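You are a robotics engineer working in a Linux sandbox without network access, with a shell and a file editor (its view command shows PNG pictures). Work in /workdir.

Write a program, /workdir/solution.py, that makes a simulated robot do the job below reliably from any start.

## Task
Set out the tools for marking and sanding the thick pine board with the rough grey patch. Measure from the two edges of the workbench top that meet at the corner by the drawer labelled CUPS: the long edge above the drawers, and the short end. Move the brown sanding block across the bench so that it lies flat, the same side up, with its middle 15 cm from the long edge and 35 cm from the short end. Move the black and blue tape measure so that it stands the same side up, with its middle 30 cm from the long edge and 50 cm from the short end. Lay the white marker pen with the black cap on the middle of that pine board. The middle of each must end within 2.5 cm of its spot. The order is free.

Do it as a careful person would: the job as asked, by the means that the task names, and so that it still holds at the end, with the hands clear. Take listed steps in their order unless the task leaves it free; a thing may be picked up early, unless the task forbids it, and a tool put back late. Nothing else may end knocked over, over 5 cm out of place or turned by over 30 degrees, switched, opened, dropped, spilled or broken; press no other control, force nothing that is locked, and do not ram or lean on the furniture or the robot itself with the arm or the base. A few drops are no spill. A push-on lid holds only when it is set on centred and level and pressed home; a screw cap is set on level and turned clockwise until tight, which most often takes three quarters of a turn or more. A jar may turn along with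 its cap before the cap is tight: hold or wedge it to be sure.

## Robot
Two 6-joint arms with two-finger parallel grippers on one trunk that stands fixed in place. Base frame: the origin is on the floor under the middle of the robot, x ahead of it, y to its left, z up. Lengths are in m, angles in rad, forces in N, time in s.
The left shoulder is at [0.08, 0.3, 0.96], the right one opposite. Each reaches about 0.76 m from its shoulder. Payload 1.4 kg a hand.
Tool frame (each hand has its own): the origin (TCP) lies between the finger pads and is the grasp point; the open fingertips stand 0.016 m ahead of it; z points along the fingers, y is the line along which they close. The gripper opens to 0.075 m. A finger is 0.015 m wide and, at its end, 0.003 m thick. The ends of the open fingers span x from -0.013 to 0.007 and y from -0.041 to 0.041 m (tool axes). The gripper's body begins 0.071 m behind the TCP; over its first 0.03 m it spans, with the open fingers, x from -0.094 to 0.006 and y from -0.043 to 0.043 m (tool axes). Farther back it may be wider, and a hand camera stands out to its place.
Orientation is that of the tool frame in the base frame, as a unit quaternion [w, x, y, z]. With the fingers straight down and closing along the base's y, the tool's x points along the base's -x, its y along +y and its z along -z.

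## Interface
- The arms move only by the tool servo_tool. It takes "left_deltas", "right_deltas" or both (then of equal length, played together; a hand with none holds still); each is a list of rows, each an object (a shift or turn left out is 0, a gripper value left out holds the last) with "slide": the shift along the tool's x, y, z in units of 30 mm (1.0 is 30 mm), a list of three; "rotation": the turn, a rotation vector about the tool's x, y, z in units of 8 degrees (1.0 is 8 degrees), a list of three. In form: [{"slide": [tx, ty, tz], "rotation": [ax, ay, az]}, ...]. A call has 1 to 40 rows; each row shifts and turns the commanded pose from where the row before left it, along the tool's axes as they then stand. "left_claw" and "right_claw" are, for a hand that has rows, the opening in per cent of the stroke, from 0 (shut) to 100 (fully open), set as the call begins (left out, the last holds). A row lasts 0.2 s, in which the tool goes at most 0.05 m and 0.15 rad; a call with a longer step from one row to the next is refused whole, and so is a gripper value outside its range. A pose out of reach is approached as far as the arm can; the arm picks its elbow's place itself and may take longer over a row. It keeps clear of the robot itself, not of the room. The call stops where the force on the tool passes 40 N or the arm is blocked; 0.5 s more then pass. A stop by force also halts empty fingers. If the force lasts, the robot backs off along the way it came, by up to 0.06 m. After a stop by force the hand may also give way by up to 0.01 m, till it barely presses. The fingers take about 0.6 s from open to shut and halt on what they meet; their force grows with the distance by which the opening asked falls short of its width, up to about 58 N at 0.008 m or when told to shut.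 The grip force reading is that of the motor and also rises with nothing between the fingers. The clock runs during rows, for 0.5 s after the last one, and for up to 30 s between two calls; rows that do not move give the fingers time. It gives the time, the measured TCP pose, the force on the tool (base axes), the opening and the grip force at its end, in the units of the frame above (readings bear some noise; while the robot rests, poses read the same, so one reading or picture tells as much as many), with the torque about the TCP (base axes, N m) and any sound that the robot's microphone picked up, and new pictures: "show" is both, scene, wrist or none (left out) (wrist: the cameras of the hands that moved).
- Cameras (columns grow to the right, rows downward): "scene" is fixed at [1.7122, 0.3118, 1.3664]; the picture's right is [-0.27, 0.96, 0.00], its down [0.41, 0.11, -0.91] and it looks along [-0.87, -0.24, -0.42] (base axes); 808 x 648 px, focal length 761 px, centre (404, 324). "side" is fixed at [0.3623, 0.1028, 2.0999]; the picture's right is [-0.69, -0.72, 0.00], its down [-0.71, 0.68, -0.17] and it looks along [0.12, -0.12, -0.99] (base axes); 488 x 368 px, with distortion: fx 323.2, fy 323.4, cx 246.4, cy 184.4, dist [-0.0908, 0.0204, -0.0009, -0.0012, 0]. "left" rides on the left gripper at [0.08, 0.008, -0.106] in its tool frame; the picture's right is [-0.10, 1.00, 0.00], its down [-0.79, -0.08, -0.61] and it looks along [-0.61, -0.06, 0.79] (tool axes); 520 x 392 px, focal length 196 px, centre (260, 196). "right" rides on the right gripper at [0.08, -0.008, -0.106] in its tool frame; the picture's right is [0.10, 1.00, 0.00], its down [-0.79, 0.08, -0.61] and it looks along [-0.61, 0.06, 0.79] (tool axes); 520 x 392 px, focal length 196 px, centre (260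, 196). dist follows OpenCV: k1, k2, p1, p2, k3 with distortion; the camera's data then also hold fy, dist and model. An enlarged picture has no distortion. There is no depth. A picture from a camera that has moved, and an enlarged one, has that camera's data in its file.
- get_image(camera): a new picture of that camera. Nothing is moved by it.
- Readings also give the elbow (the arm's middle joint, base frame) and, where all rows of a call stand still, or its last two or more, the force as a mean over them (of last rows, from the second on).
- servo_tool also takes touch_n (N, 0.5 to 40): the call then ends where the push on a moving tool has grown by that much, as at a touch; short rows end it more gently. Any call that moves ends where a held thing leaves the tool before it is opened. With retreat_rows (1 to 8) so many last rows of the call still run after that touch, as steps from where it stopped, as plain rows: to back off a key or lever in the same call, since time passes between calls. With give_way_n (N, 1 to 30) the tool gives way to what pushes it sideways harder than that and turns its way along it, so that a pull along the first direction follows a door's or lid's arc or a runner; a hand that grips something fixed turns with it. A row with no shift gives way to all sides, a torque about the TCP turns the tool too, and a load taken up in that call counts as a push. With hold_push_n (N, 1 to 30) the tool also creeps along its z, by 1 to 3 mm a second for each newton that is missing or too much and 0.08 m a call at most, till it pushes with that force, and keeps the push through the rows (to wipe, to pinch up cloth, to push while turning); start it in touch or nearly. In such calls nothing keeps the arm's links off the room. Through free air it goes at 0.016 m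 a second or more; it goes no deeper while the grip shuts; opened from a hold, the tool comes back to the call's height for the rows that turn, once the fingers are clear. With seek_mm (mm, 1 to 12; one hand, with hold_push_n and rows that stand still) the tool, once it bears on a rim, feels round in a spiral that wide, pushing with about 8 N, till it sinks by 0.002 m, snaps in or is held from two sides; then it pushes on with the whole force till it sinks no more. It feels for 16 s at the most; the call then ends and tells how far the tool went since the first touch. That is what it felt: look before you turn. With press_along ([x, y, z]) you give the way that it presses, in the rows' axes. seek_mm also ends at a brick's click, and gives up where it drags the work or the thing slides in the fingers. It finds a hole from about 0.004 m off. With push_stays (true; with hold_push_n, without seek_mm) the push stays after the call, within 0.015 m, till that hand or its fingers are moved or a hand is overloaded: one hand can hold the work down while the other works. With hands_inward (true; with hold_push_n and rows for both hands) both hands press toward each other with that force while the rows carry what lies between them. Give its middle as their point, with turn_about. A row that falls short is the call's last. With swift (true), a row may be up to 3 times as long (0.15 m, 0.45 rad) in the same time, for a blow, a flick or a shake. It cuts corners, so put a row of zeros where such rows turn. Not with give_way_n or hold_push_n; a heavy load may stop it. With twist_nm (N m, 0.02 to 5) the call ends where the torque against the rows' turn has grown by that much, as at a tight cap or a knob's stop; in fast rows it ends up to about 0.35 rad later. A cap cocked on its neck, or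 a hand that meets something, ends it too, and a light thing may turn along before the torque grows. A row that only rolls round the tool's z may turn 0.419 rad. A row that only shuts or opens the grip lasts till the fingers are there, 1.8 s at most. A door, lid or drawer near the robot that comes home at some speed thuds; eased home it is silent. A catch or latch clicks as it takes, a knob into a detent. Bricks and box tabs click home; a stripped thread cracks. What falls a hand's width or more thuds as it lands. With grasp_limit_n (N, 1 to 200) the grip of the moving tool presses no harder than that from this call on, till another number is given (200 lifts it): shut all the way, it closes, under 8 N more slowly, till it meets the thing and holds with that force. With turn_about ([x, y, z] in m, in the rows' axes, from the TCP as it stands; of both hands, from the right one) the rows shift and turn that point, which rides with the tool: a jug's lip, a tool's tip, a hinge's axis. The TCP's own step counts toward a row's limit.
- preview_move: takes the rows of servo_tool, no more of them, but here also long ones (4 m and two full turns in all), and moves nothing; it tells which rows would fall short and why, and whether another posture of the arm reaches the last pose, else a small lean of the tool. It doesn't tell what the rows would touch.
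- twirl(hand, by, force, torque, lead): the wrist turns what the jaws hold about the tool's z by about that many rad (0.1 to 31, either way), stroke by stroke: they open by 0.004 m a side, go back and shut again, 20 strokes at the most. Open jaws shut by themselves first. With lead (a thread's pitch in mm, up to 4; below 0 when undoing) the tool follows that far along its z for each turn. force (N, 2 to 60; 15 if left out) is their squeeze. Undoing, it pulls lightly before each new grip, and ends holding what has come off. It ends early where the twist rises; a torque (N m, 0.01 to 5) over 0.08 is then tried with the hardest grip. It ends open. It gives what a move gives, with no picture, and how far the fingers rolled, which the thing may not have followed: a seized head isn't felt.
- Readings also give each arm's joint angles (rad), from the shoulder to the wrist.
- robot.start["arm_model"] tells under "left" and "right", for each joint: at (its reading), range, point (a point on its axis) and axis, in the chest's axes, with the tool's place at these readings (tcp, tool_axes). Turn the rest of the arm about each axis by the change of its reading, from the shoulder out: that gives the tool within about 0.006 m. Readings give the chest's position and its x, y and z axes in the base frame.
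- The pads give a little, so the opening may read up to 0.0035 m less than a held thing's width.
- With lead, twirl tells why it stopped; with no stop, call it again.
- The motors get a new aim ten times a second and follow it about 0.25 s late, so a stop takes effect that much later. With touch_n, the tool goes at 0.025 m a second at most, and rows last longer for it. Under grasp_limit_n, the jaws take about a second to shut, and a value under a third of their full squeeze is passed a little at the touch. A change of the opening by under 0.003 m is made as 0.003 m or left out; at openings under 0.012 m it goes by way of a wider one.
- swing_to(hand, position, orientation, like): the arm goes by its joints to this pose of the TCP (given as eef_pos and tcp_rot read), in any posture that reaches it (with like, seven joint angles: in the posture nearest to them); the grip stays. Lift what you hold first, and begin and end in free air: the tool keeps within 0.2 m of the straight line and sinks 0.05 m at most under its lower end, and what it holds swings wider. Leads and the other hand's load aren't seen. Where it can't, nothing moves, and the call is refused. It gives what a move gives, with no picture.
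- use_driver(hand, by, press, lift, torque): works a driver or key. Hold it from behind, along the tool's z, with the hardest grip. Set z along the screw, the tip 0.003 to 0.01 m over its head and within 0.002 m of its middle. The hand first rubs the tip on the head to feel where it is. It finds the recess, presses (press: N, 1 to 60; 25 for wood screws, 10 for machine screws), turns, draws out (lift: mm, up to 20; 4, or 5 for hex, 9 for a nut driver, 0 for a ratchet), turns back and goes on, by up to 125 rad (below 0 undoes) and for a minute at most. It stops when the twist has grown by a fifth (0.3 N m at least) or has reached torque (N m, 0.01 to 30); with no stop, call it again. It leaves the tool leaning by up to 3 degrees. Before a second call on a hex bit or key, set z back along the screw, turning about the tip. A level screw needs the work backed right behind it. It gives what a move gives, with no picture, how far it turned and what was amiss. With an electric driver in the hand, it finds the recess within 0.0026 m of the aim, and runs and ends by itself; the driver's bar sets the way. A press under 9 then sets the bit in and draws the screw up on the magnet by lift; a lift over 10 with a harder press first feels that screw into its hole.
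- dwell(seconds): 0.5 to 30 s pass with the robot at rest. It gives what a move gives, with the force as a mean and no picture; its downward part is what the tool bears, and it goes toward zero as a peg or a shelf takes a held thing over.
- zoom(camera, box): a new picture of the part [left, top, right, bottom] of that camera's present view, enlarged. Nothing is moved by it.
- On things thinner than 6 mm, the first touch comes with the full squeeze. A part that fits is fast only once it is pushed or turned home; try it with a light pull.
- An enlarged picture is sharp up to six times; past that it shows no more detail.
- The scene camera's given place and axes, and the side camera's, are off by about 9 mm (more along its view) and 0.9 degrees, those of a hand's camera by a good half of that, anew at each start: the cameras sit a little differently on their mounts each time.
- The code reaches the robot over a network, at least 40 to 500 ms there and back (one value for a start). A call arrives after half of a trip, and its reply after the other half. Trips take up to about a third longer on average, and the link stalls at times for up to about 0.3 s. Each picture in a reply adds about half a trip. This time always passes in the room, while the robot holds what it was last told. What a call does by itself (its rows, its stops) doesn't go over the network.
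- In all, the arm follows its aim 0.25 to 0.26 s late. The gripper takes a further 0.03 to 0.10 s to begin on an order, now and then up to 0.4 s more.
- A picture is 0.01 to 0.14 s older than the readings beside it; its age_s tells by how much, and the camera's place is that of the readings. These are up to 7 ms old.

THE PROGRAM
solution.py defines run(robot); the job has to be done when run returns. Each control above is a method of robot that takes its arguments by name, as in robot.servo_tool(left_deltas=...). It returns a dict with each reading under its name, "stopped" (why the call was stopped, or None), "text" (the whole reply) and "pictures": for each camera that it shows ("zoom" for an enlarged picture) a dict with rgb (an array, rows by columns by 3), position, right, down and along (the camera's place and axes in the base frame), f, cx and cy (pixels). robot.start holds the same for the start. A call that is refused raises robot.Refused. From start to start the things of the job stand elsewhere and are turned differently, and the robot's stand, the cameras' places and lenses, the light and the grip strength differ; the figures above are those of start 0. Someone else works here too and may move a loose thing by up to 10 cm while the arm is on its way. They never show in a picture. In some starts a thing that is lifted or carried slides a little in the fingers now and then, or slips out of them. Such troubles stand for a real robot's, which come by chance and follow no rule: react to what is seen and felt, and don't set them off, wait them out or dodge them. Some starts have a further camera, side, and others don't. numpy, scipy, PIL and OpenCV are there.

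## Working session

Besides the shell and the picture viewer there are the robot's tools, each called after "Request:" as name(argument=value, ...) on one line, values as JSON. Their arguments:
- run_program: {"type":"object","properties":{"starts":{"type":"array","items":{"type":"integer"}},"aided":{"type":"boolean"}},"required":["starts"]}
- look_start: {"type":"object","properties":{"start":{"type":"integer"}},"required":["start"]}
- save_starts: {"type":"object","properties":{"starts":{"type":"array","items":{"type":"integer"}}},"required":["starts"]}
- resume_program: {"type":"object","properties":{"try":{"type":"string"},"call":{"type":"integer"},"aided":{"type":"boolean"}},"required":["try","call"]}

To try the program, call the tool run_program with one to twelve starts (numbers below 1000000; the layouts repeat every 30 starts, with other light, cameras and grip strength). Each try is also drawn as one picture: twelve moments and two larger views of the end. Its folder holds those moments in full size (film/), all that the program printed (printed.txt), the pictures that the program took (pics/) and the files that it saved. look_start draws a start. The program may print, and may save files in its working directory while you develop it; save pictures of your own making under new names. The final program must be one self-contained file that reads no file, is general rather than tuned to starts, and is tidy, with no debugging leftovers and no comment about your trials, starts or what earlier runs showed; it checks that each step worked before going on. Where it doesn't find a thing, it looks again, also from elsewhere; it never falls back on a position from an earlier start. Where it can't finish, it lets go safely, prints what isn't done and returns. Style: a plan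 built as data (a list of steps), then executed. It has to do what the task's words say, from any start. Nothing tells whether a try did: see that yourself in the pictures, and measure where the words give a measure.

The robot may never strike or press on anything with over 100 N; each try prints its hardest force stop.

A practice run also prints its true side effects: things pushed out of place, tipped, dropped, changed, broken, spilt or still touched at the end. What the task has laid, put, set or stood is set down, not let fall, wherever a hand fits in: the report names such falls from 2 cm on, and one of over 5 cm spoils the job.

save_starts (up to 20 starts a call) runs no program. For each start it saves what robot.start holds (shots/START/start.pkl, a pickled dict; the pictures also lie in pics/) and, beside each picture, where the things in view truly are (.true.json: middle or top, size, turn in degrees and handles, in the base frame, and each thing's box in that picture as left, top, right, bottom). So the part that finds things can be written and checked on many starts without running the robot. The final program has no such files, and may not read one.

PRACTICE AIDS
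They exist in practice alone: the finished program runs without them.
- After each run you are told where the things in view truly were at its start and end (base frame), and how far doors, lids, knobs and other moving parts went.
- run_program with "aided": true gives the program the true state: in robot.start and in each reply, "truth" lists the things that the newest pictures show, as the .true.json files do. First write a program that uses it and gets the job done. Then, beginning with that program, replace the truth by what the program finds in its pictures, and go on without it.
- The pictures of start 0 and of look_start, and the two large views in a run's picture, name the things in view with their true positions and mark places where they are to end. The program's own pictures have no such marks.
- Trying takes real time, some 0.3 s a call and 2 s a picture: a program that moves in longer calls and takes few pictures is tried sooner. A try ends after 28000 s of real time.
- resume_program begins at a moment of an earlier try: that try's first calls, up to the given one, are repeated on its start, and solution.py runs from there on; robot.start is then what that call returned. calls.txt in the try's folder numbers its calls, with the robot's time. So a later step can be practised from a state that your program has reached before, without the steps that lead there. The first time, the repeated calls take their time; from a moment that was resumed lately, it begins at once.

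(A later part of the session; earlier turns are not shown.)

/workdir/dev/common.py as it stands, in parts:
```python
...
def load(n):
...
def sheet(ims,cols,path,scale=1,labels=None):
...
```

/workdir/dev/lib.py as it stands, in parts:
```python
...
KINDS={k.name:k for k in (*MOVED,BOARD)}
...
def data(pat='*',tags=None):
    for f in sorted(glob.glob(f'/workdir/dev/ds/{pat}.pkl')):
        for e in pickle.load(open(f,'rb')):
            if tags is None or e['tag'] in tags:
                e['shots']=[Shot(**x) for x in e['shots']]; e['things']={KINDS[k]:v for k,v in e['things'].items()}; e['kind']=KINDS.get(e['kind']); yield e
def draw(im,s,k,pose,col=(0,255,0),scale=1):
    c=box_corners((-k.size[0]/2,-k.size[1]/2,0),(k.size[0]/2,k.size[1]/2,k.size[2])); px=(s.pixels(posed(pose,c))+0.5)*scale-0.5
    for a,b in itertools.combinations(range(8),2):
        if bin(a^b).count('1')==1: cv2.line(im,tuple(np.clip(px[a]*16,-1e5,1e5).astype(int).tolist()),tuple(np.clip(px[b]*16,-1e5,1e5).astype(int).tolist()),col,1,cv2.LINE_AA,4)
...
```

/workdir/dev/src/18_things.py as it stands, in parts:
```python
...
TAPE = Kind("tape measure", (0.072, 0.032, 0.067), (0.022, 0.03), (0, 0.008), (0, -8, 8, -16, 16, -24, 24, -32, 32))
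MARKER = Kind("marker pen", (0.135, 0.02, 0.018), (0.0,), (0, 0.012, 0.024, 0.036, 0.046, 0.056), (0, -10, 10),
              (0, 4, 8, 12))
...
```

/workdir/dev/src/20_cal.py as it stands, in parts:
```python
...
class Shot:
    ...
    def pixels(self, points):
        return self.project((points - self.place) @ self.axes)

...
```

```bash
cd /workdir/dev; cat src/50_plan.py
```

```text
# ----------------------------------------------------------------------------------------------
# Planning: which hand takes which thing how, along which route, and in which order.
# ----------------------------------------------------------------------------------------------
READY = 0.085   # the hand comes in and backs out this far along its fingers
LIFT = 0.02     # a carried thing keeps this far above what it passes
LEAST_REACH, EASY_REACH = 0.005, 0.025
EASY_COST = 4.0  # a single move that costs more is weighed against two moves


@dataclass
class Terrain:
    """The height of whatever stands on the bench, on a grid."""
    origin: np.ndarray
    heights: np.ndarray
    cell = 0.005

    def cells(self, points):
        index = np.rint((points[..., :2] - self.origin) / self.cell).astype(int)
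        return tuple(np.clip(index[..., axis], 0, self.heights.shape[axis] - 1) for axis in (0, 1))

    def gap(self, points):
        """How far the lowest of each set of points stands above the terrain."""
        return (points[..., 2] - self.heights[self.cells(points)]).min(-1)

    def with_things(self, things, margin):
        heights = self.heights.copy()
        for kind, pose in things.items():
            cells = self.cells(posed(pose, kind.footprint(self.cell / 2)))
            heights[cells] = np.maximum(heights[cells], pose[2] + kind.size[2])
        disc = cv2.getStructuringElement(cv2.MORPH_ELLIPSE, (2 * round(margin / self.cell) + 1,) * 2)
        return Terrain(self.origin, cv2.dilate(heights, disc))


@dataclass
class Grasp:
    """The pose of a tool in the frame of the thing that it takes: one, or many in arrays."""
    hand: str
    place: np.ndarray
    axes: np.ndarray

    def __getitem__(self, index):
        return Grasp(self.hand, self.place[index], self.axes[index])

    def on(self, pose, back=0.0):
        spin = turn(2, pose[..., 3])
        axes = spin @ self.axes
        return pose[..., :3] + apply(spin, self.place) - back * axes[..., 2], axes


@dataclass
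class Move:
    """One hand takes a thing at `start` with `grasp`, and brings it to `end`, held as `hold`."""
    kind: Kind
    grasp: Grasp
    hold: Grasp
    start: np.ndarray
    end: np.ndarray
    route: np.ndarray
    cost: float
    dragged: bool = False


def lowest_tip(axes):
    """The lowest corner of the shut fingertips, from the TCP."""
    corners = box_corners((-0.012, -0.003, 0.016), (0.006, 0.003, 0.016)) @ transposed(axes)
    return corners[np.arange(len(axes)), corners[..., 2].argmin(-1)]


def pinches(kind, hand):
    """The ways to take a thing across its width, the holds to set it down with, and their costs."""
    lean, tilt, offset, height = np.array(list(itertools.product(
        np.radians(np.arange(0, 64, 3)), np.radians(kind.tilts), kind.grip_offsets, kind.tip_heights))).T
    grasp, hold = (Grasp(hand, np.c_[-offset, 0 * offset, height - lowest_tip(axes)[:, 2]], axes)
                   for axes in (tool_axes(0.0, lean), tool_axes(0.0, lean + tilt)))
    costs = (1.5 * (offset / (0.35 * kind.size[0]))**2 + 100 * (height - kind.tip_heights[0])
             + 0.3 * lean**2 + 15 * tilt)
    return grasp, hold, costs


def presses(kind, hand):
    """The ways to lay shut fingertips on top of a thing, with the camera off to one side."""
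    heading, lean, roll, offset = np.array(list(itertools.product(
        np.radians(np.arange(-40, 41, 10)), np.radians(np.arange(40, 69, 4)),
        np.radians([-90, -75, -60, 60, 75, 90]), kind.size[0] * np.array([0.15, 0.3])))).T
    axes = tool_axes(heading, lean, roll)
    place = np.c_[-offset, 0 * offset, 0 * offset + kind.size[2]] - lowest_tip(axes)
    return Grasp(hand, place, axes), lean**2 + heading**2 + 20 * offset


def total_cost(moves):
    return sum(move.cost + 2.0 for move in moves) if moves is not None else np.inf


class Planner:
    """Plans moves around the clutter, and steers clear of the grasps that have failed."""

    def __init__(self, calibration, clutter, near_edge, failed):
        self.calibration, self.clutter, self.near_edge, self.failed = calibration, clutter, near_edge, failed

    def hand(self, hand, opening):
        return hand_points(opening, self.calibration.mount(hand))

    def reach(self, hand, place, axes):
        return self.calibration.joints(hand, place, axes)[1]

    def strain(self, grasps, poses, terrain, opening=STROKE):
        """The cost of each grasp at each pose: endless where it is out of reach or meets something."""
        place, axes = grasps.on(poses[:, None])
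        stops = place, place + LIFT * UP, place - READY * axes[..., 2]
        reach = np.min([self.reach(grasps.hand, stop, axes) for stop in stops], 0)
        good = reach > LEAST_REACH
        place, axes = place[good], axes[good]
        hand = self.hand(grasps.hand, opening)
        body = hand[:, 2] < -0.02
        points = place[:, None] + hand @ transposed(axes)
        sweep = [points - back * axes[:, None, :, 2] for back in np.linspace(0, READY, 4)]
        gap = np.min([terrain.gap(points[:, body]) for points in sweep], 0)
        tips = np.min([terrain.gap(points[:, ~body]) for points in sweep], 0)
        room = np.linalg.norm((sweep[-1] - self.calibration.base(grasps.hand))[..., :2], axis=-1).min(-1)
        costs = 4 * np.maximum(1 - reach[good] / EASY_REACH, 0)**2 + 3 * np.maximum(1 - gap / 0.02, 0)**2
        for failed_hand, failed_place, failed_axes in self.failed:
            apart = np.linalg.norm(place - failed_place, axis=-1) / 0.03
            apart += np.linalg.norm(axes - failed_axes, axis=(1, 2)) / 0.3
            costs += (failed_hand == grasps.hand) * 2 * np.maximum(1 - apart, 0)
        strain = np.full(reach.shape, np.inf)
        strain[good] = np.where((gap > 0.003) & (tips > -0.001) & (room > 0.1), costs, np.inf)
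        return strain

    def route(self, kind, hold, start, end, terrain):
        """The lowest and shortest carry between two poses, and its cost."""
        way = np.r_[end[:3] - start[:3], wrap(end[3] - start[3])]
        share = np.linspace(0, 1, 25)[:, None]
        points = np.vstack([kind.footprint(0.015), hold.place + self.hand(hold.hand, kind.size[1]) @ hold.axes.T])
        points = points[points[:, 2] < 0.1]
        least = max(start[2], end[2])
        aside = np.arange(-3, 4) * 0.035
        for bends in (np.zeros((1, 4)), np.array(list(itertools.product(aside, aside, [0], way[3] * np.r_[-1:2] / 4)))):
            routes = start + share * way + 4 * share * (1 - share) * bends[:, None]
            routes[..., 2] = 0
            floor = np.maximum(-terrain.gap(posed(routes, points)).min(-1), least)
            routes[..., 2] = floor[:, None] + LIFT
            reach = self.reach(hold.hand, *hold.on(routes)).min(-1)
            costs = (100 * (floor - least) + 8 * np.linalg.norm(bends[:, :2], axis=1)
                     + 4 * np.maximum(1 - reach / (2 * LEAST_REACH), 0)**2)
            over_edge = routes[..., 0].min(-1) < min(start[0] - 0.005, self.near_edge + 0.05)
            costs[(reach < LEAST_REACH) | over_edge] = np.inf
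            if costs.min() < 0.2:
                break
        return routes[costs.argmin()], costs.min()

    def carry(self, kind, pose, ends, terrain):
        """The best move that lifts a thing and sets it down in one of several poses, or None."""
        twists = np.radians(np.tile(kind.twists, 2))
        starts = pose + np.outer(twists + np.repeat([0, np.pi], len(kind.twists)), [0, 0, 0, 1])
        turning = np.abs(wrap(ends[None, :, 3] - starts[:, None, 3]))
        options = []
        for hand in HANDS:
            grasps, holds, costs = pinches(kind, hand)
            taking = self.strain(grasps, starts, terrain) + 6 * np.abs(twists)[:, None] + costs
            usable = np.isfinite(taking).any(0)
            grasps, holds = grasps[usable], holds[usable]
            costs = taking[:, None, usable] + self.strain(holds, ends, terrain) + 0.5 * turning[..., None]
            for start, end, index in zip(*np.unravel_index(np.argsort(costs, axis=None)[:8], costs.shape)):
                options.append(Move(kind, grasps[index], holds[index], starts[start], ends[end], None,
                                    costs[start, end, index]))
        best, least = None, np.inf
        for move in sorted(options, key=lambda option: option.cost):
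            if move.cost < least - 0.5:
                route, cost = self.route(kind, move.hold, move.start, move.end, terrain)
                if move.cost + cost < least:
                    best, least = replace(move, route=route, cost=move.cost + cost), move.cost + cost
        return best

    def drag(self, kind, pose, spot, terrain):
        """The best move that draws a flat thing to a spot with the fingertips on its top, or None."""
        start = np.r_[pose[:3], wrap(pose[3], np.pi)]
        route = np.linspace(start, np.r_[spot, start[3]], 8)
        if terrain.gap(posed(route, kind.footprint())).min() < -0.001:
            return None
        moves = []
        for hand in HANDS:
            grasps, costs = presses(kind, hand)
            costs = costs + self.strain(grasps, route[[0, -1]], terrain, 0.0).max(0) + EASY_COST
            grasp = grasps[costs.argmin()]
            moves.append(Move(kind, grasp, grasp, start, route[-1], route, costs.min(), dragged=True))
        return min((move for move in moves if np.isfinite(move.cost)), key=lambda move: move.cost, default=None)

    def poses_at(self, kind, spot, terrain):
        """The poses in which a thing has room at a spot."""
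        poses = np.array([[*spot, yaw] for yaw in np.radians(np.arange(0, 360, 15))])
        return poses[terrain.gap(posed(poses, kind.footprint())) > -0.001]

    def aside(self, kind, pose, terrain):
        """Moves that bring a thing a little way toward the robot or to one side."""
        for distance, angle in itertools.product((0.07, 0.13), np.radians([180, 145, 215, 100, 260])):
            spot = np.r_[pose[:2] + distance * np.array([np.cos(angle), np.sin(angle)]), 0.0]
            if spot[0] > self.near_edge + 0.08:
                move = self.carry(kind, pose, self.poses_at(kind, spot, terrain), terrain)
                if kind == BLOCK and abs(angle - np.pi) < 1 and (move is None or move.cost > EASY_COST):
                    move = min(move, self.drag(kind, pose, spot, terrain), key=lambda m: total_cost(m and [m]))
                if move:
                    yield move

    def terrain_for(self, kind, things):
        terrain = self.clutter.with_things({k: pose for k, pose in things.items() if k not in (kind, BOARD)}, 0.01)
        return terrain.with_things({k: pose for k, pose in things.items() if k == BOARD}, 0.0)

    def transfer(self, kind, things, goal):
        """The one or two moves that bring a thing to its goal, or None."""
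        terrain = self.terrain_for(kind, things)
        ends = self.poses_at(kind, goal, terrain)
        direct = self.carry(kind, things[kind], ends, terrain)
        options = [direct and [direct]]
        if len(ends) and (direct is None or direct.cost > EASY_COST):
            for first in self.aside(kind, things[kind], terrain):
                second = self.carry(kind, first.end, ends, terrain)
                options.append(second and [first, second])
        return min(options, key=total_cost)

    def in_best_order(self, things, goals):
        """The moves for as many goals as can be met, and the number of those that are left."""
        best = [], len(goals)
        for kind in goals:
            moves = self.transfer(kind, things, goals[kind])
            if moves:
                rest = {other: goal for other, goal in goals.items() if other != kind}
                later, left = self.in_best_order({**things, kind: moves[-1].end}, rest)
                best = min(best, (moves + later, left), key=lambda plan: (plan[1], total_cost(plan[0])))
                if not left and total_cost(best[0]) < (2.0 + EASY_COST / 2) * len(goals):
                    break
        return best

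    def moves(self, things, goals):
        """The moves for the goals; where things are in each other's way, one is first put aside."""
        moves, left = self.in_best_order(things, goals)
        if left and not moves:
            for kind in [kind for kind in MOVED if kind in things]:
                for first in self.aside(kind, things[kind], self.terrain_for(kind, things)):
                    later, still_left = self.in_best_order({**things, kind: first.end}, goals)
                    if still_left < left:
                        return [first] + later
        return moves

    def way(self, hand, start, end, things):
        """Joint angles by which to go from `start` to `end` with the hand clear of everything."""
        terrain, hand_shape = self.clutter.with_things(things, 0.025), self.hand(hand, STROKE)

        def gaps(stops):
            q = np.vstack([np.linspace(a, b, 15) for a, b in zip(stops, stops[1:])])
            place, axes = self.calibration.tool(hand, q)
            return terrain.gap(place[:, None] + hand_shape @ transposed(axes))

        raised = np.array([0, -0.2, 0, 0, 0, 0])
        ways = [[start, *via, end] for via in ([], [(start + end) / 2 + raised], [start + raised, end + raised],
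                                               [start + 2 * raised, end + 2 * raised])]
        enough = min(0.05, gaps(ways[0])[[0, -1]].min() - 0.005)
        return max(ways, key=lambda stops: min(gaps(stops).min(), enough))[1:]
```

```bash
cd /workdir/dev; cat src/60_job.py; cat v1.py v2.py v3.py common.py res.py; ls ../runs ../view | head -80
```

```text
# ----------------------------------------------------------------------------------------------
# The job.
# ----------------------------------------------------------------------------------------------
FROM_CORNER = {BLOCK: (0.15, -0.35), TAPE: (0.30, -0.50)}  # from the long edge, from the short end
GOOD_ENOUGH, ALLOWED = 0.012, 0.025
GRIP_FORCE = 35
ROUNDS = 12


class Trouble(Exception):
    """A step has not worked out; the bench has to be looked at anew."""


@dataclass
class Step:
    action: str
    move: Move


class Job:
    def __init__(self, robot):
        self.calibration = Calibration(robot.start)
        self.arms = {hand: Arm(robot, hand, self.calibration) for hand in HANDS}
        self.bench = Bench(robot, self.calibration)
        self.failed = []
        self.busy = None
        self.free_trail = 0.0

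    @property
    def planner(self):
        return Planner(self.calibration, self.bench.clutter, self.bench.corner[0], self.failed)

    def goals(self):
        goals = {kind: np.r_[self.bench.corner + offset, 0.0] for kind, offset in FROM_CORNER.items()}
        if BOARD in self.bench.things:
            goals[MARKER] = np.r_[self.bench.things[BOARD][:2], BOARD.size[2]]
        return goals

    def undone(self, tolerance):
        goals, things = self.goals(), self.bench.things
        return [kind for kind in MOVED if kind not in goals or kind not in things
                or np.linalg.norm(things[kind][:3] - goals[kind]) > tolerance]

    def plan(self):
        goals = self.goals()
        goals = {kind: goals[kind] for kind in self.undone(GOOD_ENOUGH) if kind in goals and kind in self.bench.things}
        return [Step(action, move) for move in self.planner.moves(self.bench.things, goals)
                for action in (("approach", "press", "draw", "leave") if move.dragged else
                               ("approach", "take", "carry", "set_down", "leave"))]

    def travel(self, hand, q):
        arm = self.arms[hand]
        for stop in self.planner.way(hand, arm.joints, q, self.bench.things):
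            if not arm.swing(stop):
                raise Trouble(f"the {hand} arm was stopped on its way")

    def park(self, hand):
        if np.abs(self.arms[hand].joints - posture(hand, *PARKED)).max() > 0.1:
            self.travel(hand, posture(hand, *PARKED))

    def raise_hands(self):
        for arm in self.arms.values():
            place, axes = arm.pose
            if place[2] < 0.1:
                arm.slide(np.r_[place[:2], 0.125], axes, step=0.025)

    def survey(self):
        shots = []
        for hand, other in zip(HANDS, HANDS[::-1]):
            self.park(other)
            for view in VIEWS:
                self.travel(hand, posture(hand, *view))
                shots.append(self.arms[hand].shoot())
        self.park(HANDS[-1])
        self.bench.survey(shots)

    def follow_thing(self, move):
        """Look at the thing from close by, and shift the move's start to where it is."""
        pose = self.bench.check(move.kind, self.arms[move.grasp.hand].shoot())
        if pose is None:
            raise Trouble(f"the {move.kind.name} is no longer where it was")
        shift = pose - self.bench.things[move.kind]
        shift[3] = wrap(shift[3], np.pi)
        self.bench.things[move.kind], move.start = pose, move.start + shift

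    def approach(self, move):
        hand = move.grasp.hand
        arm = self.arms[hand]
        self.park(HANDS[1 - HANDS.index(hand)])
        self.travel(hand, self.calibration.joints(hand, *move.grasp.on(move.start, READY))[0])
        self.busy = move
        self.follow_thing(move)
        for back in (READY, READY / 2):
            arm.settle(*move.grasp.on(move.start, back))
        self.follow_thing(move)

    def take(self, move):
        arm = self.arms[move.grasp.hand]
        place, axes = move.grasp.on(move.start)
        if place[2] + lowest_tip(axes[None])[0, 2] < move.start[2] + 0.002:
            arm.touch_down(place, axes)
        else:
            arm.settle(place, axes)
        self.free_trail = arm.trail[2]
        arm.grip(0.0, grasp_limit_n=GRIP_FORCE)
        self.check_grip(move)
        taken = arm.pose[0] - place
        move.hold = replace(move.hold, place=move.hold.place + turn(2, move.start[3]).T @ taken * [1, 0, 1])

    def check_grip(self, move):
        if not -0.008 < self.arms[move.grasp.hand].opening - move.kind.size[1] < 0.012:
            raise Trouble(f"the {move.kind.name} is not in the fingers")

    def carry(self, move):
        arm = self.arms[move.grasp.hand]
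        shift = np.r_[move.start[:2] - move.route[0, :2], 0, 0]
        route = move.route + np.outer(np.linspace(1, 0, len(move.route)), shift)
        for leg in [route[:1], *np.array_split(route[1:], 3)]:
            places, axes = move.hold.on(leg)
            if not arm.trace(places, axes, 0.012, arm.trail):
                raise Trouble(f"the carrying of the {move.kind.name} was stopped")
            if arm.pose[0][2] < places[-1, 2] - 0.007:
                arm.slide(places[-1], axes[-1])
            self.check_grip(move)
        arm.shoot()

    def set_down(self, move):
        arm = self.arms[move.grasp.hand]
        arm.touch_down(*move.hold.on(move.end), bearing=self.free_trail)
        arm.grip(STROKE)

    def press(self, move):
        arm = self.arms[move.grasp.hand]
        arm.grip(0.0, grasp_limit_n=GRIP_FORCE)
        arm.touch_down(*move.grasp.on(move.start))

    def draw(self, move):
        arm = self.arms[move.grasp.hand]
        place, axes = move.grasp.on(move.end)
        trail = arm.trail - 0.012 * UP
        arm.slide(*arm.pose, 0.005, trail)
        arm.slide(place, axes, 0.006, trail)
        arm.settle(arm.pose[0] + LIFT * UP, axes)

    def leave(self, move):
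        arm = self.arms[move.grasp.hand]
        place, axes = arm.pose
        arm.slide(place - READY * axes[:, 2], axes, trail=0.0)
        if move.dragged:
            arm.grip(STROKE)
        self.busy = None
        self.bench.things[move.kind] = move.end
        pose = self.bench.check(move.kind, arm.shoot())
        if pose is None:
            raise Trouble(f"the {move.kind.name} is not where it was put")
        self.bench.things[move.kind] = pose

    def let_go(self):
        """Put down what a hand may still hold, and back out."""
        move, self.busy = self.busy, None
        if move is None:
            return
        arm = self.arms[move.grasp.hand]
        place, axes = arm.pose
        if 0.005 < arm.opening < STROKE - 0.005:
            floor = self.planner.terrain_for(move.kind, self.bench.things).gap(np.r_[place[:2], 0][None])
            arm.touch_down(np.r_[place[:2], move.hold.place[2] - floor], axes, bearing=self.free_trail)
            arm.grip(STROKE)
        place, axes = arm.pose
        clear = move.grasp.on(move.start, READY)[0][2]
        arm.slide(place + axes[:, 2] * max(clear - place[2], 0) / axes[2, 2], axes, trail=0.0)
        arm.grip(STROKE)


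def run(robot):
    job = Job(robot)
    job.raise_hands()
    for _ in range(ROUNDS):
        try:
            job.survey()
            plan = job.plan()
            if not plan:
                break
            for step in plan:
                getattr(job, step.action)(step.move)
        except Trouble as trouble:
            print(f"Looking again: {trouble}.")
            job.let_go()
    for kind in job.undone(ALLOWED):
        print(f"Not done: the {kind.name} is not in its place.")
from lib import *
ims=[];seen=set()
for e in data(tags=['survey']):
    if e['run'] in seen: continue
    seen.add(e['run']); c=e['corner']
    X,Y=np.meshgrid(c[0]+np.arange(-0.05,0.62,0.002),c[1]+np.arange(0.05,-1.1,-0.002),indexing='ij'); P=np.stack([X,Y,0*X+0.019],-1)
    acc=0;W=0
    for s in e['shots']:
        v,ok=s.sample(s.rgb.astype(np.float32),P); d=np.linalg.norm(P-s.place,axis=-1); w=ok*(s.place[2]/d**2)**3
        acc=acc+v*w[...,None]; W=W+w
    ims.append((acc/np.maximum(W,1e-9)[...,None]).astype(np.uint8))
sheet(ims,3,'../view/a.png')
from lib import *
def feats(s):
    c=np.log(cv2.GaussianBlur(s.rgb.astype(np.float32),(0,0),0.7)+6)
    l=c.mean(-1); hp=l-cv2.GaussianBlur(l,(0,0),1.5); tex=np.log(cv2.medianBlur(cv2.GaussianBlur(np.abs(hp),(0,0),1.0),5)+0.004)
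    f=np.dstack([l,c[...,0]-c[...,1],c[...,1]-c[...,2],tex])
    wood=(f[...,1]>0.15)&(f[...,2]>0.3)&~s.hidden
    return f-np.median(f[wood],0),np.median(f[wood],0)
def masks(s,k,p,things):
    def m(k,p,g):
        c=box_corners((-k.size[0]/2-g,-k.size[1]/2-g,0),(k.size[0]/2+g,k.size[1]/2+g,k.size[2]+g)); o=np.zeros(s.hidden.shape,np.uint8)
        cv2.fillConvexPoly(o,cv2.convexHull(np.int32(np.clip(s.pixels(posed(p,c)),-2000,2000).round())),1); return o>0
    oth=np.any([m(a,b,0.003) for a,b in things.items() if a!=k],0)
    return m(k,p,-0.005)&~s.hidden&~oth, m(k,p,0.025)&~m(k,p,0.006)&~s.hidden&~oth
if __name__=='__main__':
  np.set_printoptions(precision=2)
  R={};W=[]
  for e in data():
    for s in e['shots']:
        f,w=feats(s); W.append(w)
        for k in ([e['kind']] if e['kind'] else e['things']):
            if e['tag']=='carry': continue
            a,b=masks(s,k,e['things'][k],e['things'])
            if a.sum()>40 and b.sum()>40: R.setdefault((k.name,e['tag']=='survey'),[]).append(np.r_[np.median(f[a],0),np.median(f[b],0),f[a].std(0)])
  print('wood',np.percentile(W,[2,50,98],axis=0).T.tolist().__repr__()[:0],np.percentile(W,[2,50,98],axis=0).T.ravel())
  for k,v in sorted(R.items()):
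    v=np.array(v); print(k,len(v),'in',v[:,:4].mean(0),v[:,:4].std(0),'| in-out',(v[:,:4]-v[:,4:8]).mean(0),(v[:,:4]-v[:,4:8]).std(0),'| within',v[:,8:].mean(0))
from lib import *
def feats(s):
    c=np.log(cv2.GaussianBlur(s.rgb.astype(np.float32),(0,0),0.7)+6)
    l=c.mean(-1); hp=l-cv2.GaussianBlur(l,(0,0),1.5); tex=np.log(cv2.medianBlur(cv2.GaussianBlur(np.abs(hp),(0,0),1.0),5)+0.004)
    r,b=c[...,0]-c[...,1],c[...,1]-c[...,2]
    f=np.dstack([l,(r+b)/2,r-0.6*b,tex])
    wood=(r>0.15)&(b>0.3)&~s.hidden
    return f-np.median(f[wood],0)
ims=[];n=0
def g(a,lo,hi): return np.uint8(np.clip((a-lo)/(hi-lo),0,1)*255)
for e in data(tags=['approach']):
    if e['kind']==BLOCK:
        n+=1
        if n%9==1:
            s=e['shots'][0]; f=feats(s); im=s.rgb.copy(); draw(im,s,BLOCK,e['things'][BLOCK]); c=np.s_[:230,90:430]
            ims+=[im[c],g(f[...,1],-0.3,0.1)[c],g(f[...,2],-0.08,0.12)[c],g(f[...,3],-0.3,1.5)[c]]
for e in list(data(tags=['survey']))[::13]:
    s=e['shots'][6]; f=feats(s); c=np.s_[:230,90:430]
    ims+=[s.rgb[c],g(f[...,1],-0.3,0.1)[c],g(f[...,2],-0.08,0.12)[c],g(f[...,3],-0.3,1.5)[c]]
sheet(ims,4,'../view/a.png',0.9)
import pickle, json, numpy as np, cv2, glob
def load(n):
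    s=pickle.load(open(f'/workdir/shots/{n}/start.pkl','rb'))
    T={}
    for f in glob.glob(f'/workdir/shots/{n}/pics/*.true.json'):
        cam=f.split('_')[-1].split('.')[0]
        for t in json.load(open(f))['things']:
            d=T.setdefault(t['name'],dict(t,boxes={}))
            if 'box' in t: d['boxes'][cam]=t['box']
    return s,T
def sheet(ims,cols,path,scale=1,labels=None):
    h=max(i.shape[0] for i in ims); w=max(i.shape[1] for i in ims)
    rows=(len(ims)+cols-1)//cols
    out=np.zeros((rows*h,cols*w,3),np.uint8)
    for k,i in enumerate(ims):
        if i.ndim==2: i=np.dstack([i]*3)
        i=np.ascontiguousarray(i).copy()
        if labels is not None: cv2.putText(i,str(labels[k]),(4,16),0,0.55,(255,255,0),1,cv2.LINE_AA)
        out[k//cols*h:k//cols*h+i.shape[0],k%cols*w:k%cols*w+i.shape[1]]=i
    if scale!=1: out=cv2.resize(out,None,fx=scale,fy=scale,interpolation=cv2.INTER_AREA if scale<1 else cv2.INTER_CUBIC)
    cv2.imwrite(path,out[...,::-1])
import sys,glob,re,numpy as np,pickle
for d in sorted(glob.glob(f'/workdir/runs/{sys.argv[1]}_start*'),key=lambda d:int(d.split('start')[-1])):
    t=open(d+'/log.txt').read(); pr=open(d+'/printed.txt').read().strip().replace('\n',' ')
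    print(d.split('start')[-1],'|'.join(l[9:].split(' #')[0] for l in t.split('\n') if l.startswith('approach')),'surveys',t.count('\nsurvey  #')+t.startswith('survey'),'!!',t.count('!!'),re.findall(r'unreg \d (?!0)\d',t),pr[:400])
../runs:
003_start1
004_start11
004_start16
004_start7
005_start11
005_start16
005_start7
006_start1
006_start4
007_start1
007_start9
008_start28
008_start4
009_start121
009_start125
009_start129
009_start130
009_start131
009_start135
009_start136
009_start140
009_start142
009_start145

../view:
a.png
b.png
left0.png
scene0.png
scene12.png
scene18.png
scene24.png
scene6.png
side0.png
side12.png
```

View /workdir/start0/pics/000_scene.png

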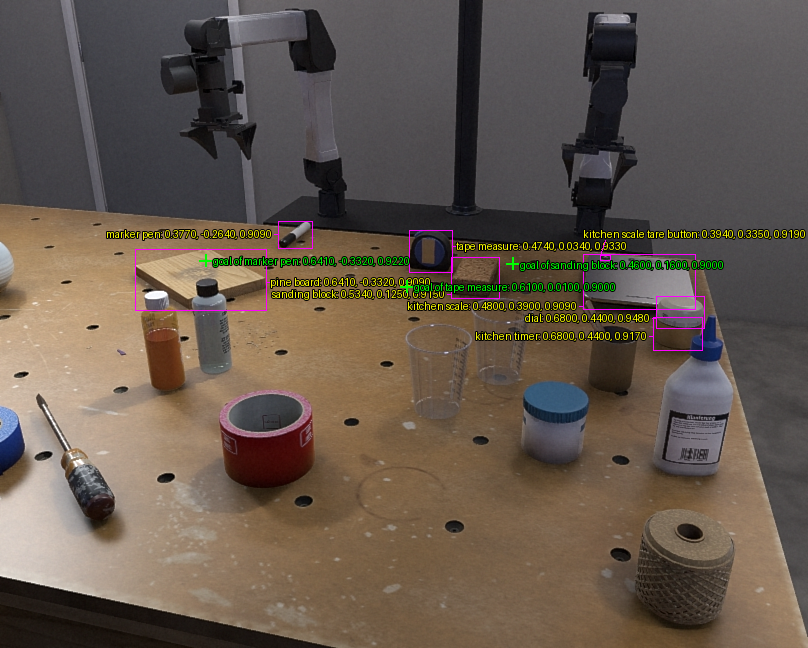

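```bash
cd /workdir/dev; python v1.py; cp ../view/a.png ../view/b.png; cat > v4.py <<'E'
from lib import *
e=next(data('009_start135',['survey']))
sheet([s.rgb for s in e['shots']],3,'../view/a.png')
E
python v4.py
```

```text
(no output)
```

View /workdir/view/a.png

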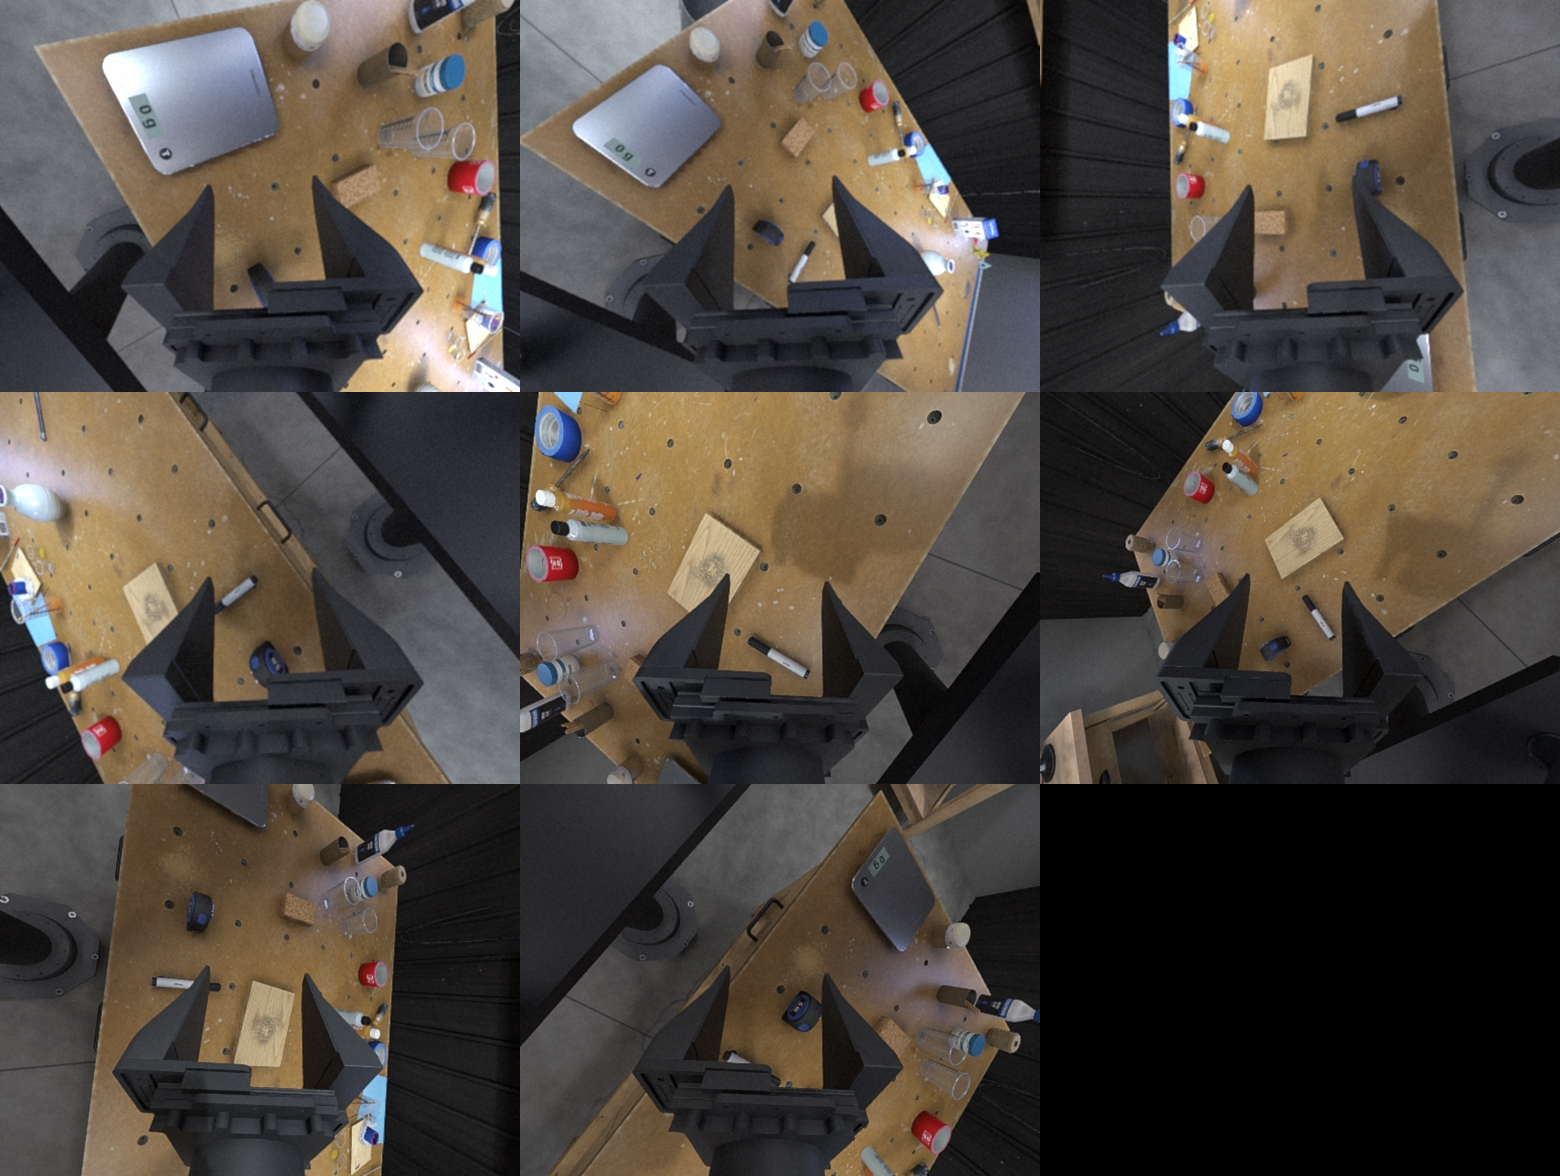

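View /workdir/view/b.png

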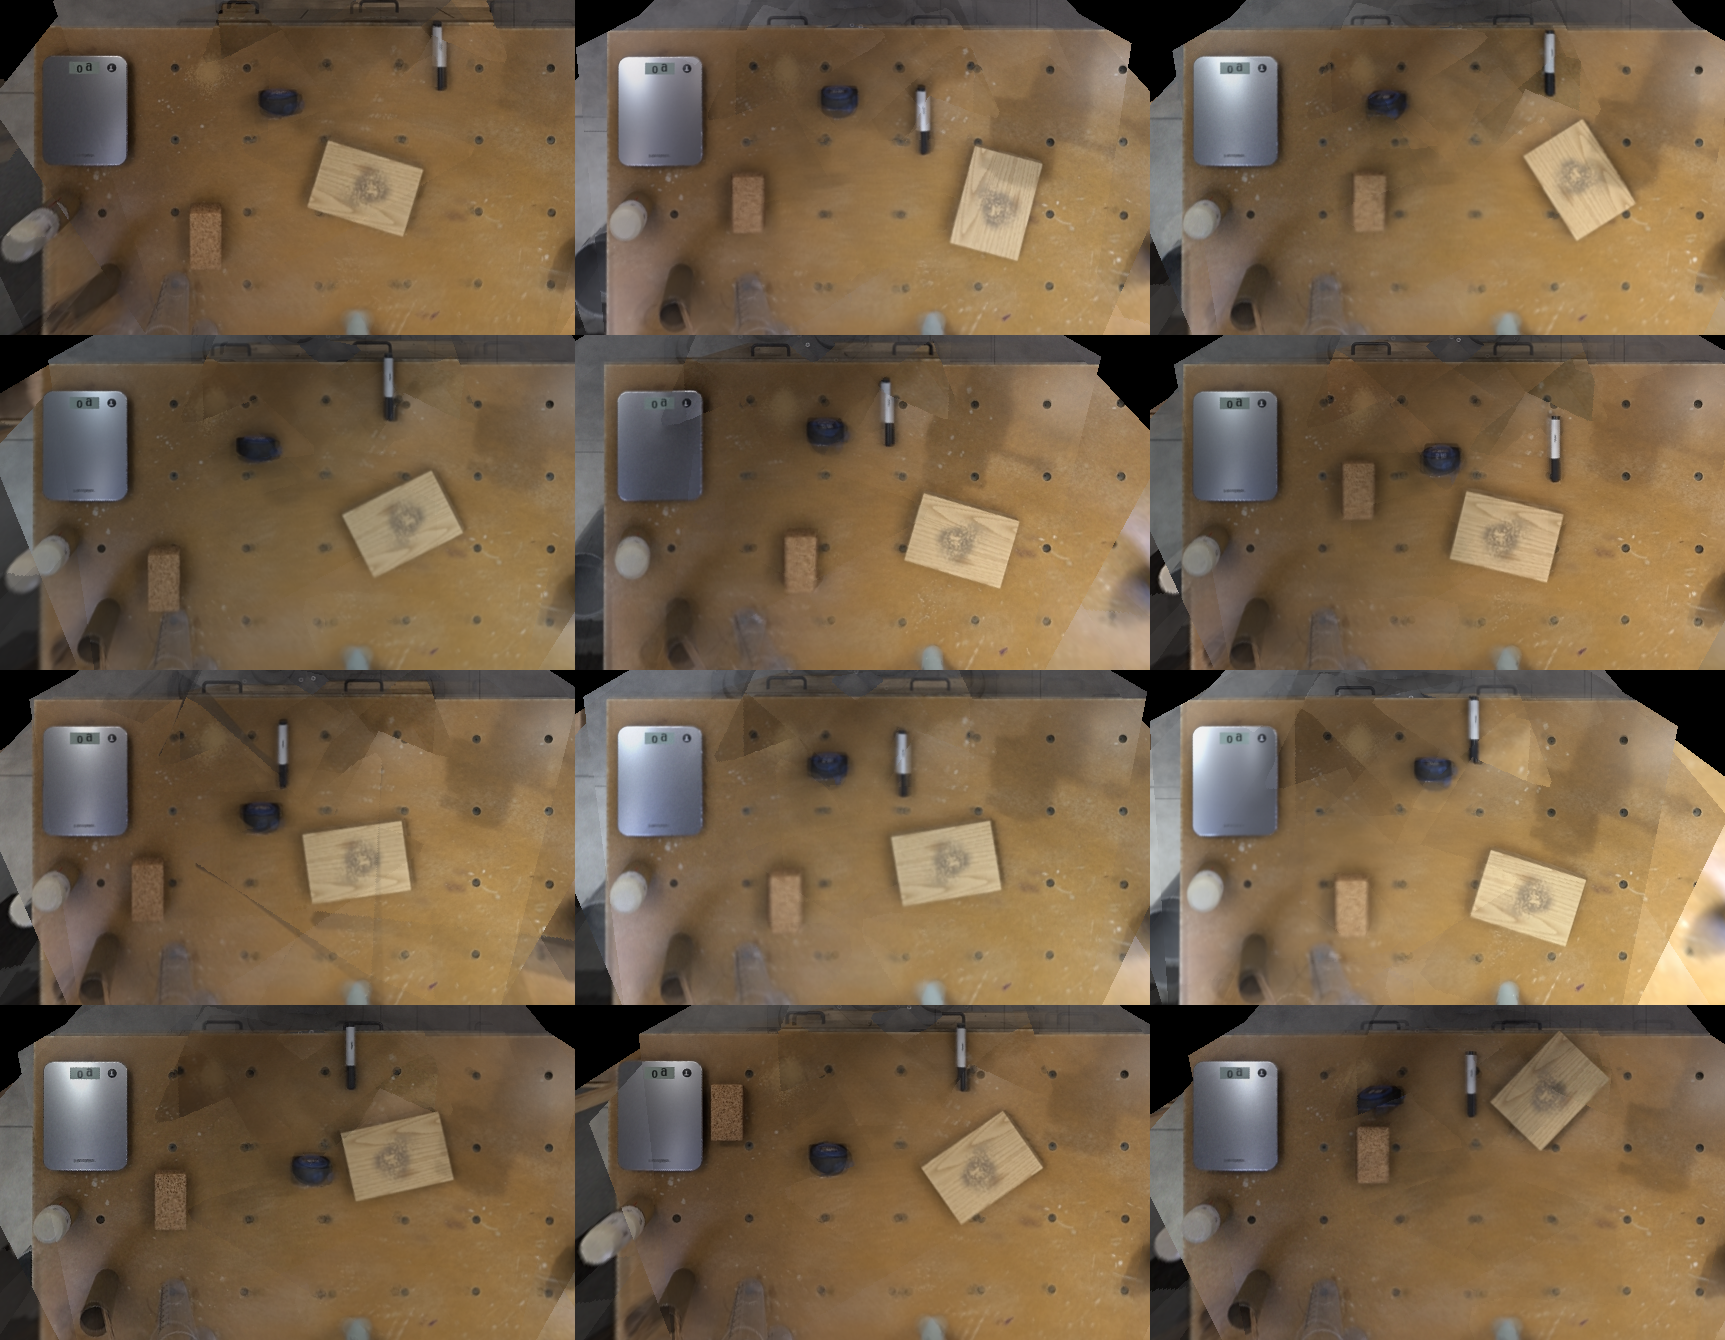

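```bash
cd /workdir/dev; cat > v5.py <<'E'
from lib import *
import json
s=pickle.load(open('/workdir/shots/0/start.pkl','rb'))
from common import load
_,T=load(0)
for k in KINDS: print({a:b for a,b in T[k].items() if a not in('boxes','box')})
# close-ups of tape and marker for their shapes
ims=[]
for kind in (TAPE,MARKER):
    n=0
    for e in data(tags=['approach','leave']):
        if e['kind']==kind:
            n+=1
            if n%4==1 and n<37:
                s=e['shots'][0]; p=e['things'][kind]; c=s.pixels(p[:3]+[0,0,kind.size[2]/2]).astype(int)
                im=cv2.resize(s.rgb,None,fx=2,fy=2,interpolation=cv2.INTER_CUBIC); im=np.uint8(255*(im/255.)**0.7); draw(im,s,kind,p,scale=2)
                im=np.pad(im,((200,200),(200,200),(0,0))); ims.append(im[2*c[1]+200-130:2*c[1]+330,2*c[0]+200-130:2*c[0]+330])
sheet(ims,6,'../view/a.png')
E
python v5.py
```

```text
{'name': 'tape measure', 'centre': [0.474, 0.034, 0.933], 'size': [0.072, 0.032, 0.067], 'yaw': -90.0, 'tilt': 1, 'foot_top_z': [0.9, 0.967]}
{'name': 'sanding block', 'centre': [0.534, 0.125, 0.915], 'size': [0.11, 0.062, 0.03], 'yaw': 0.0, 'tilt': 0, 'foot_top_z': [0.9, 0.93]}
{'name': 'marker pen', 'centre': [0.377, -0.264, 0.909], 'size': [0.135, 0.02, 0.018], 'yaw': 0.0, 'tilt': 0, 'foot_top_z': [0.9, 0.918]}
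{'name': 'pine board', 'centre': [0.641, -0.332, 0.909], 'size': [0.2, 0.14, 0.019], 'yaw': -124.0, 'tilt': 0, 'foot_top_z': [0.9, 0.919]}
```

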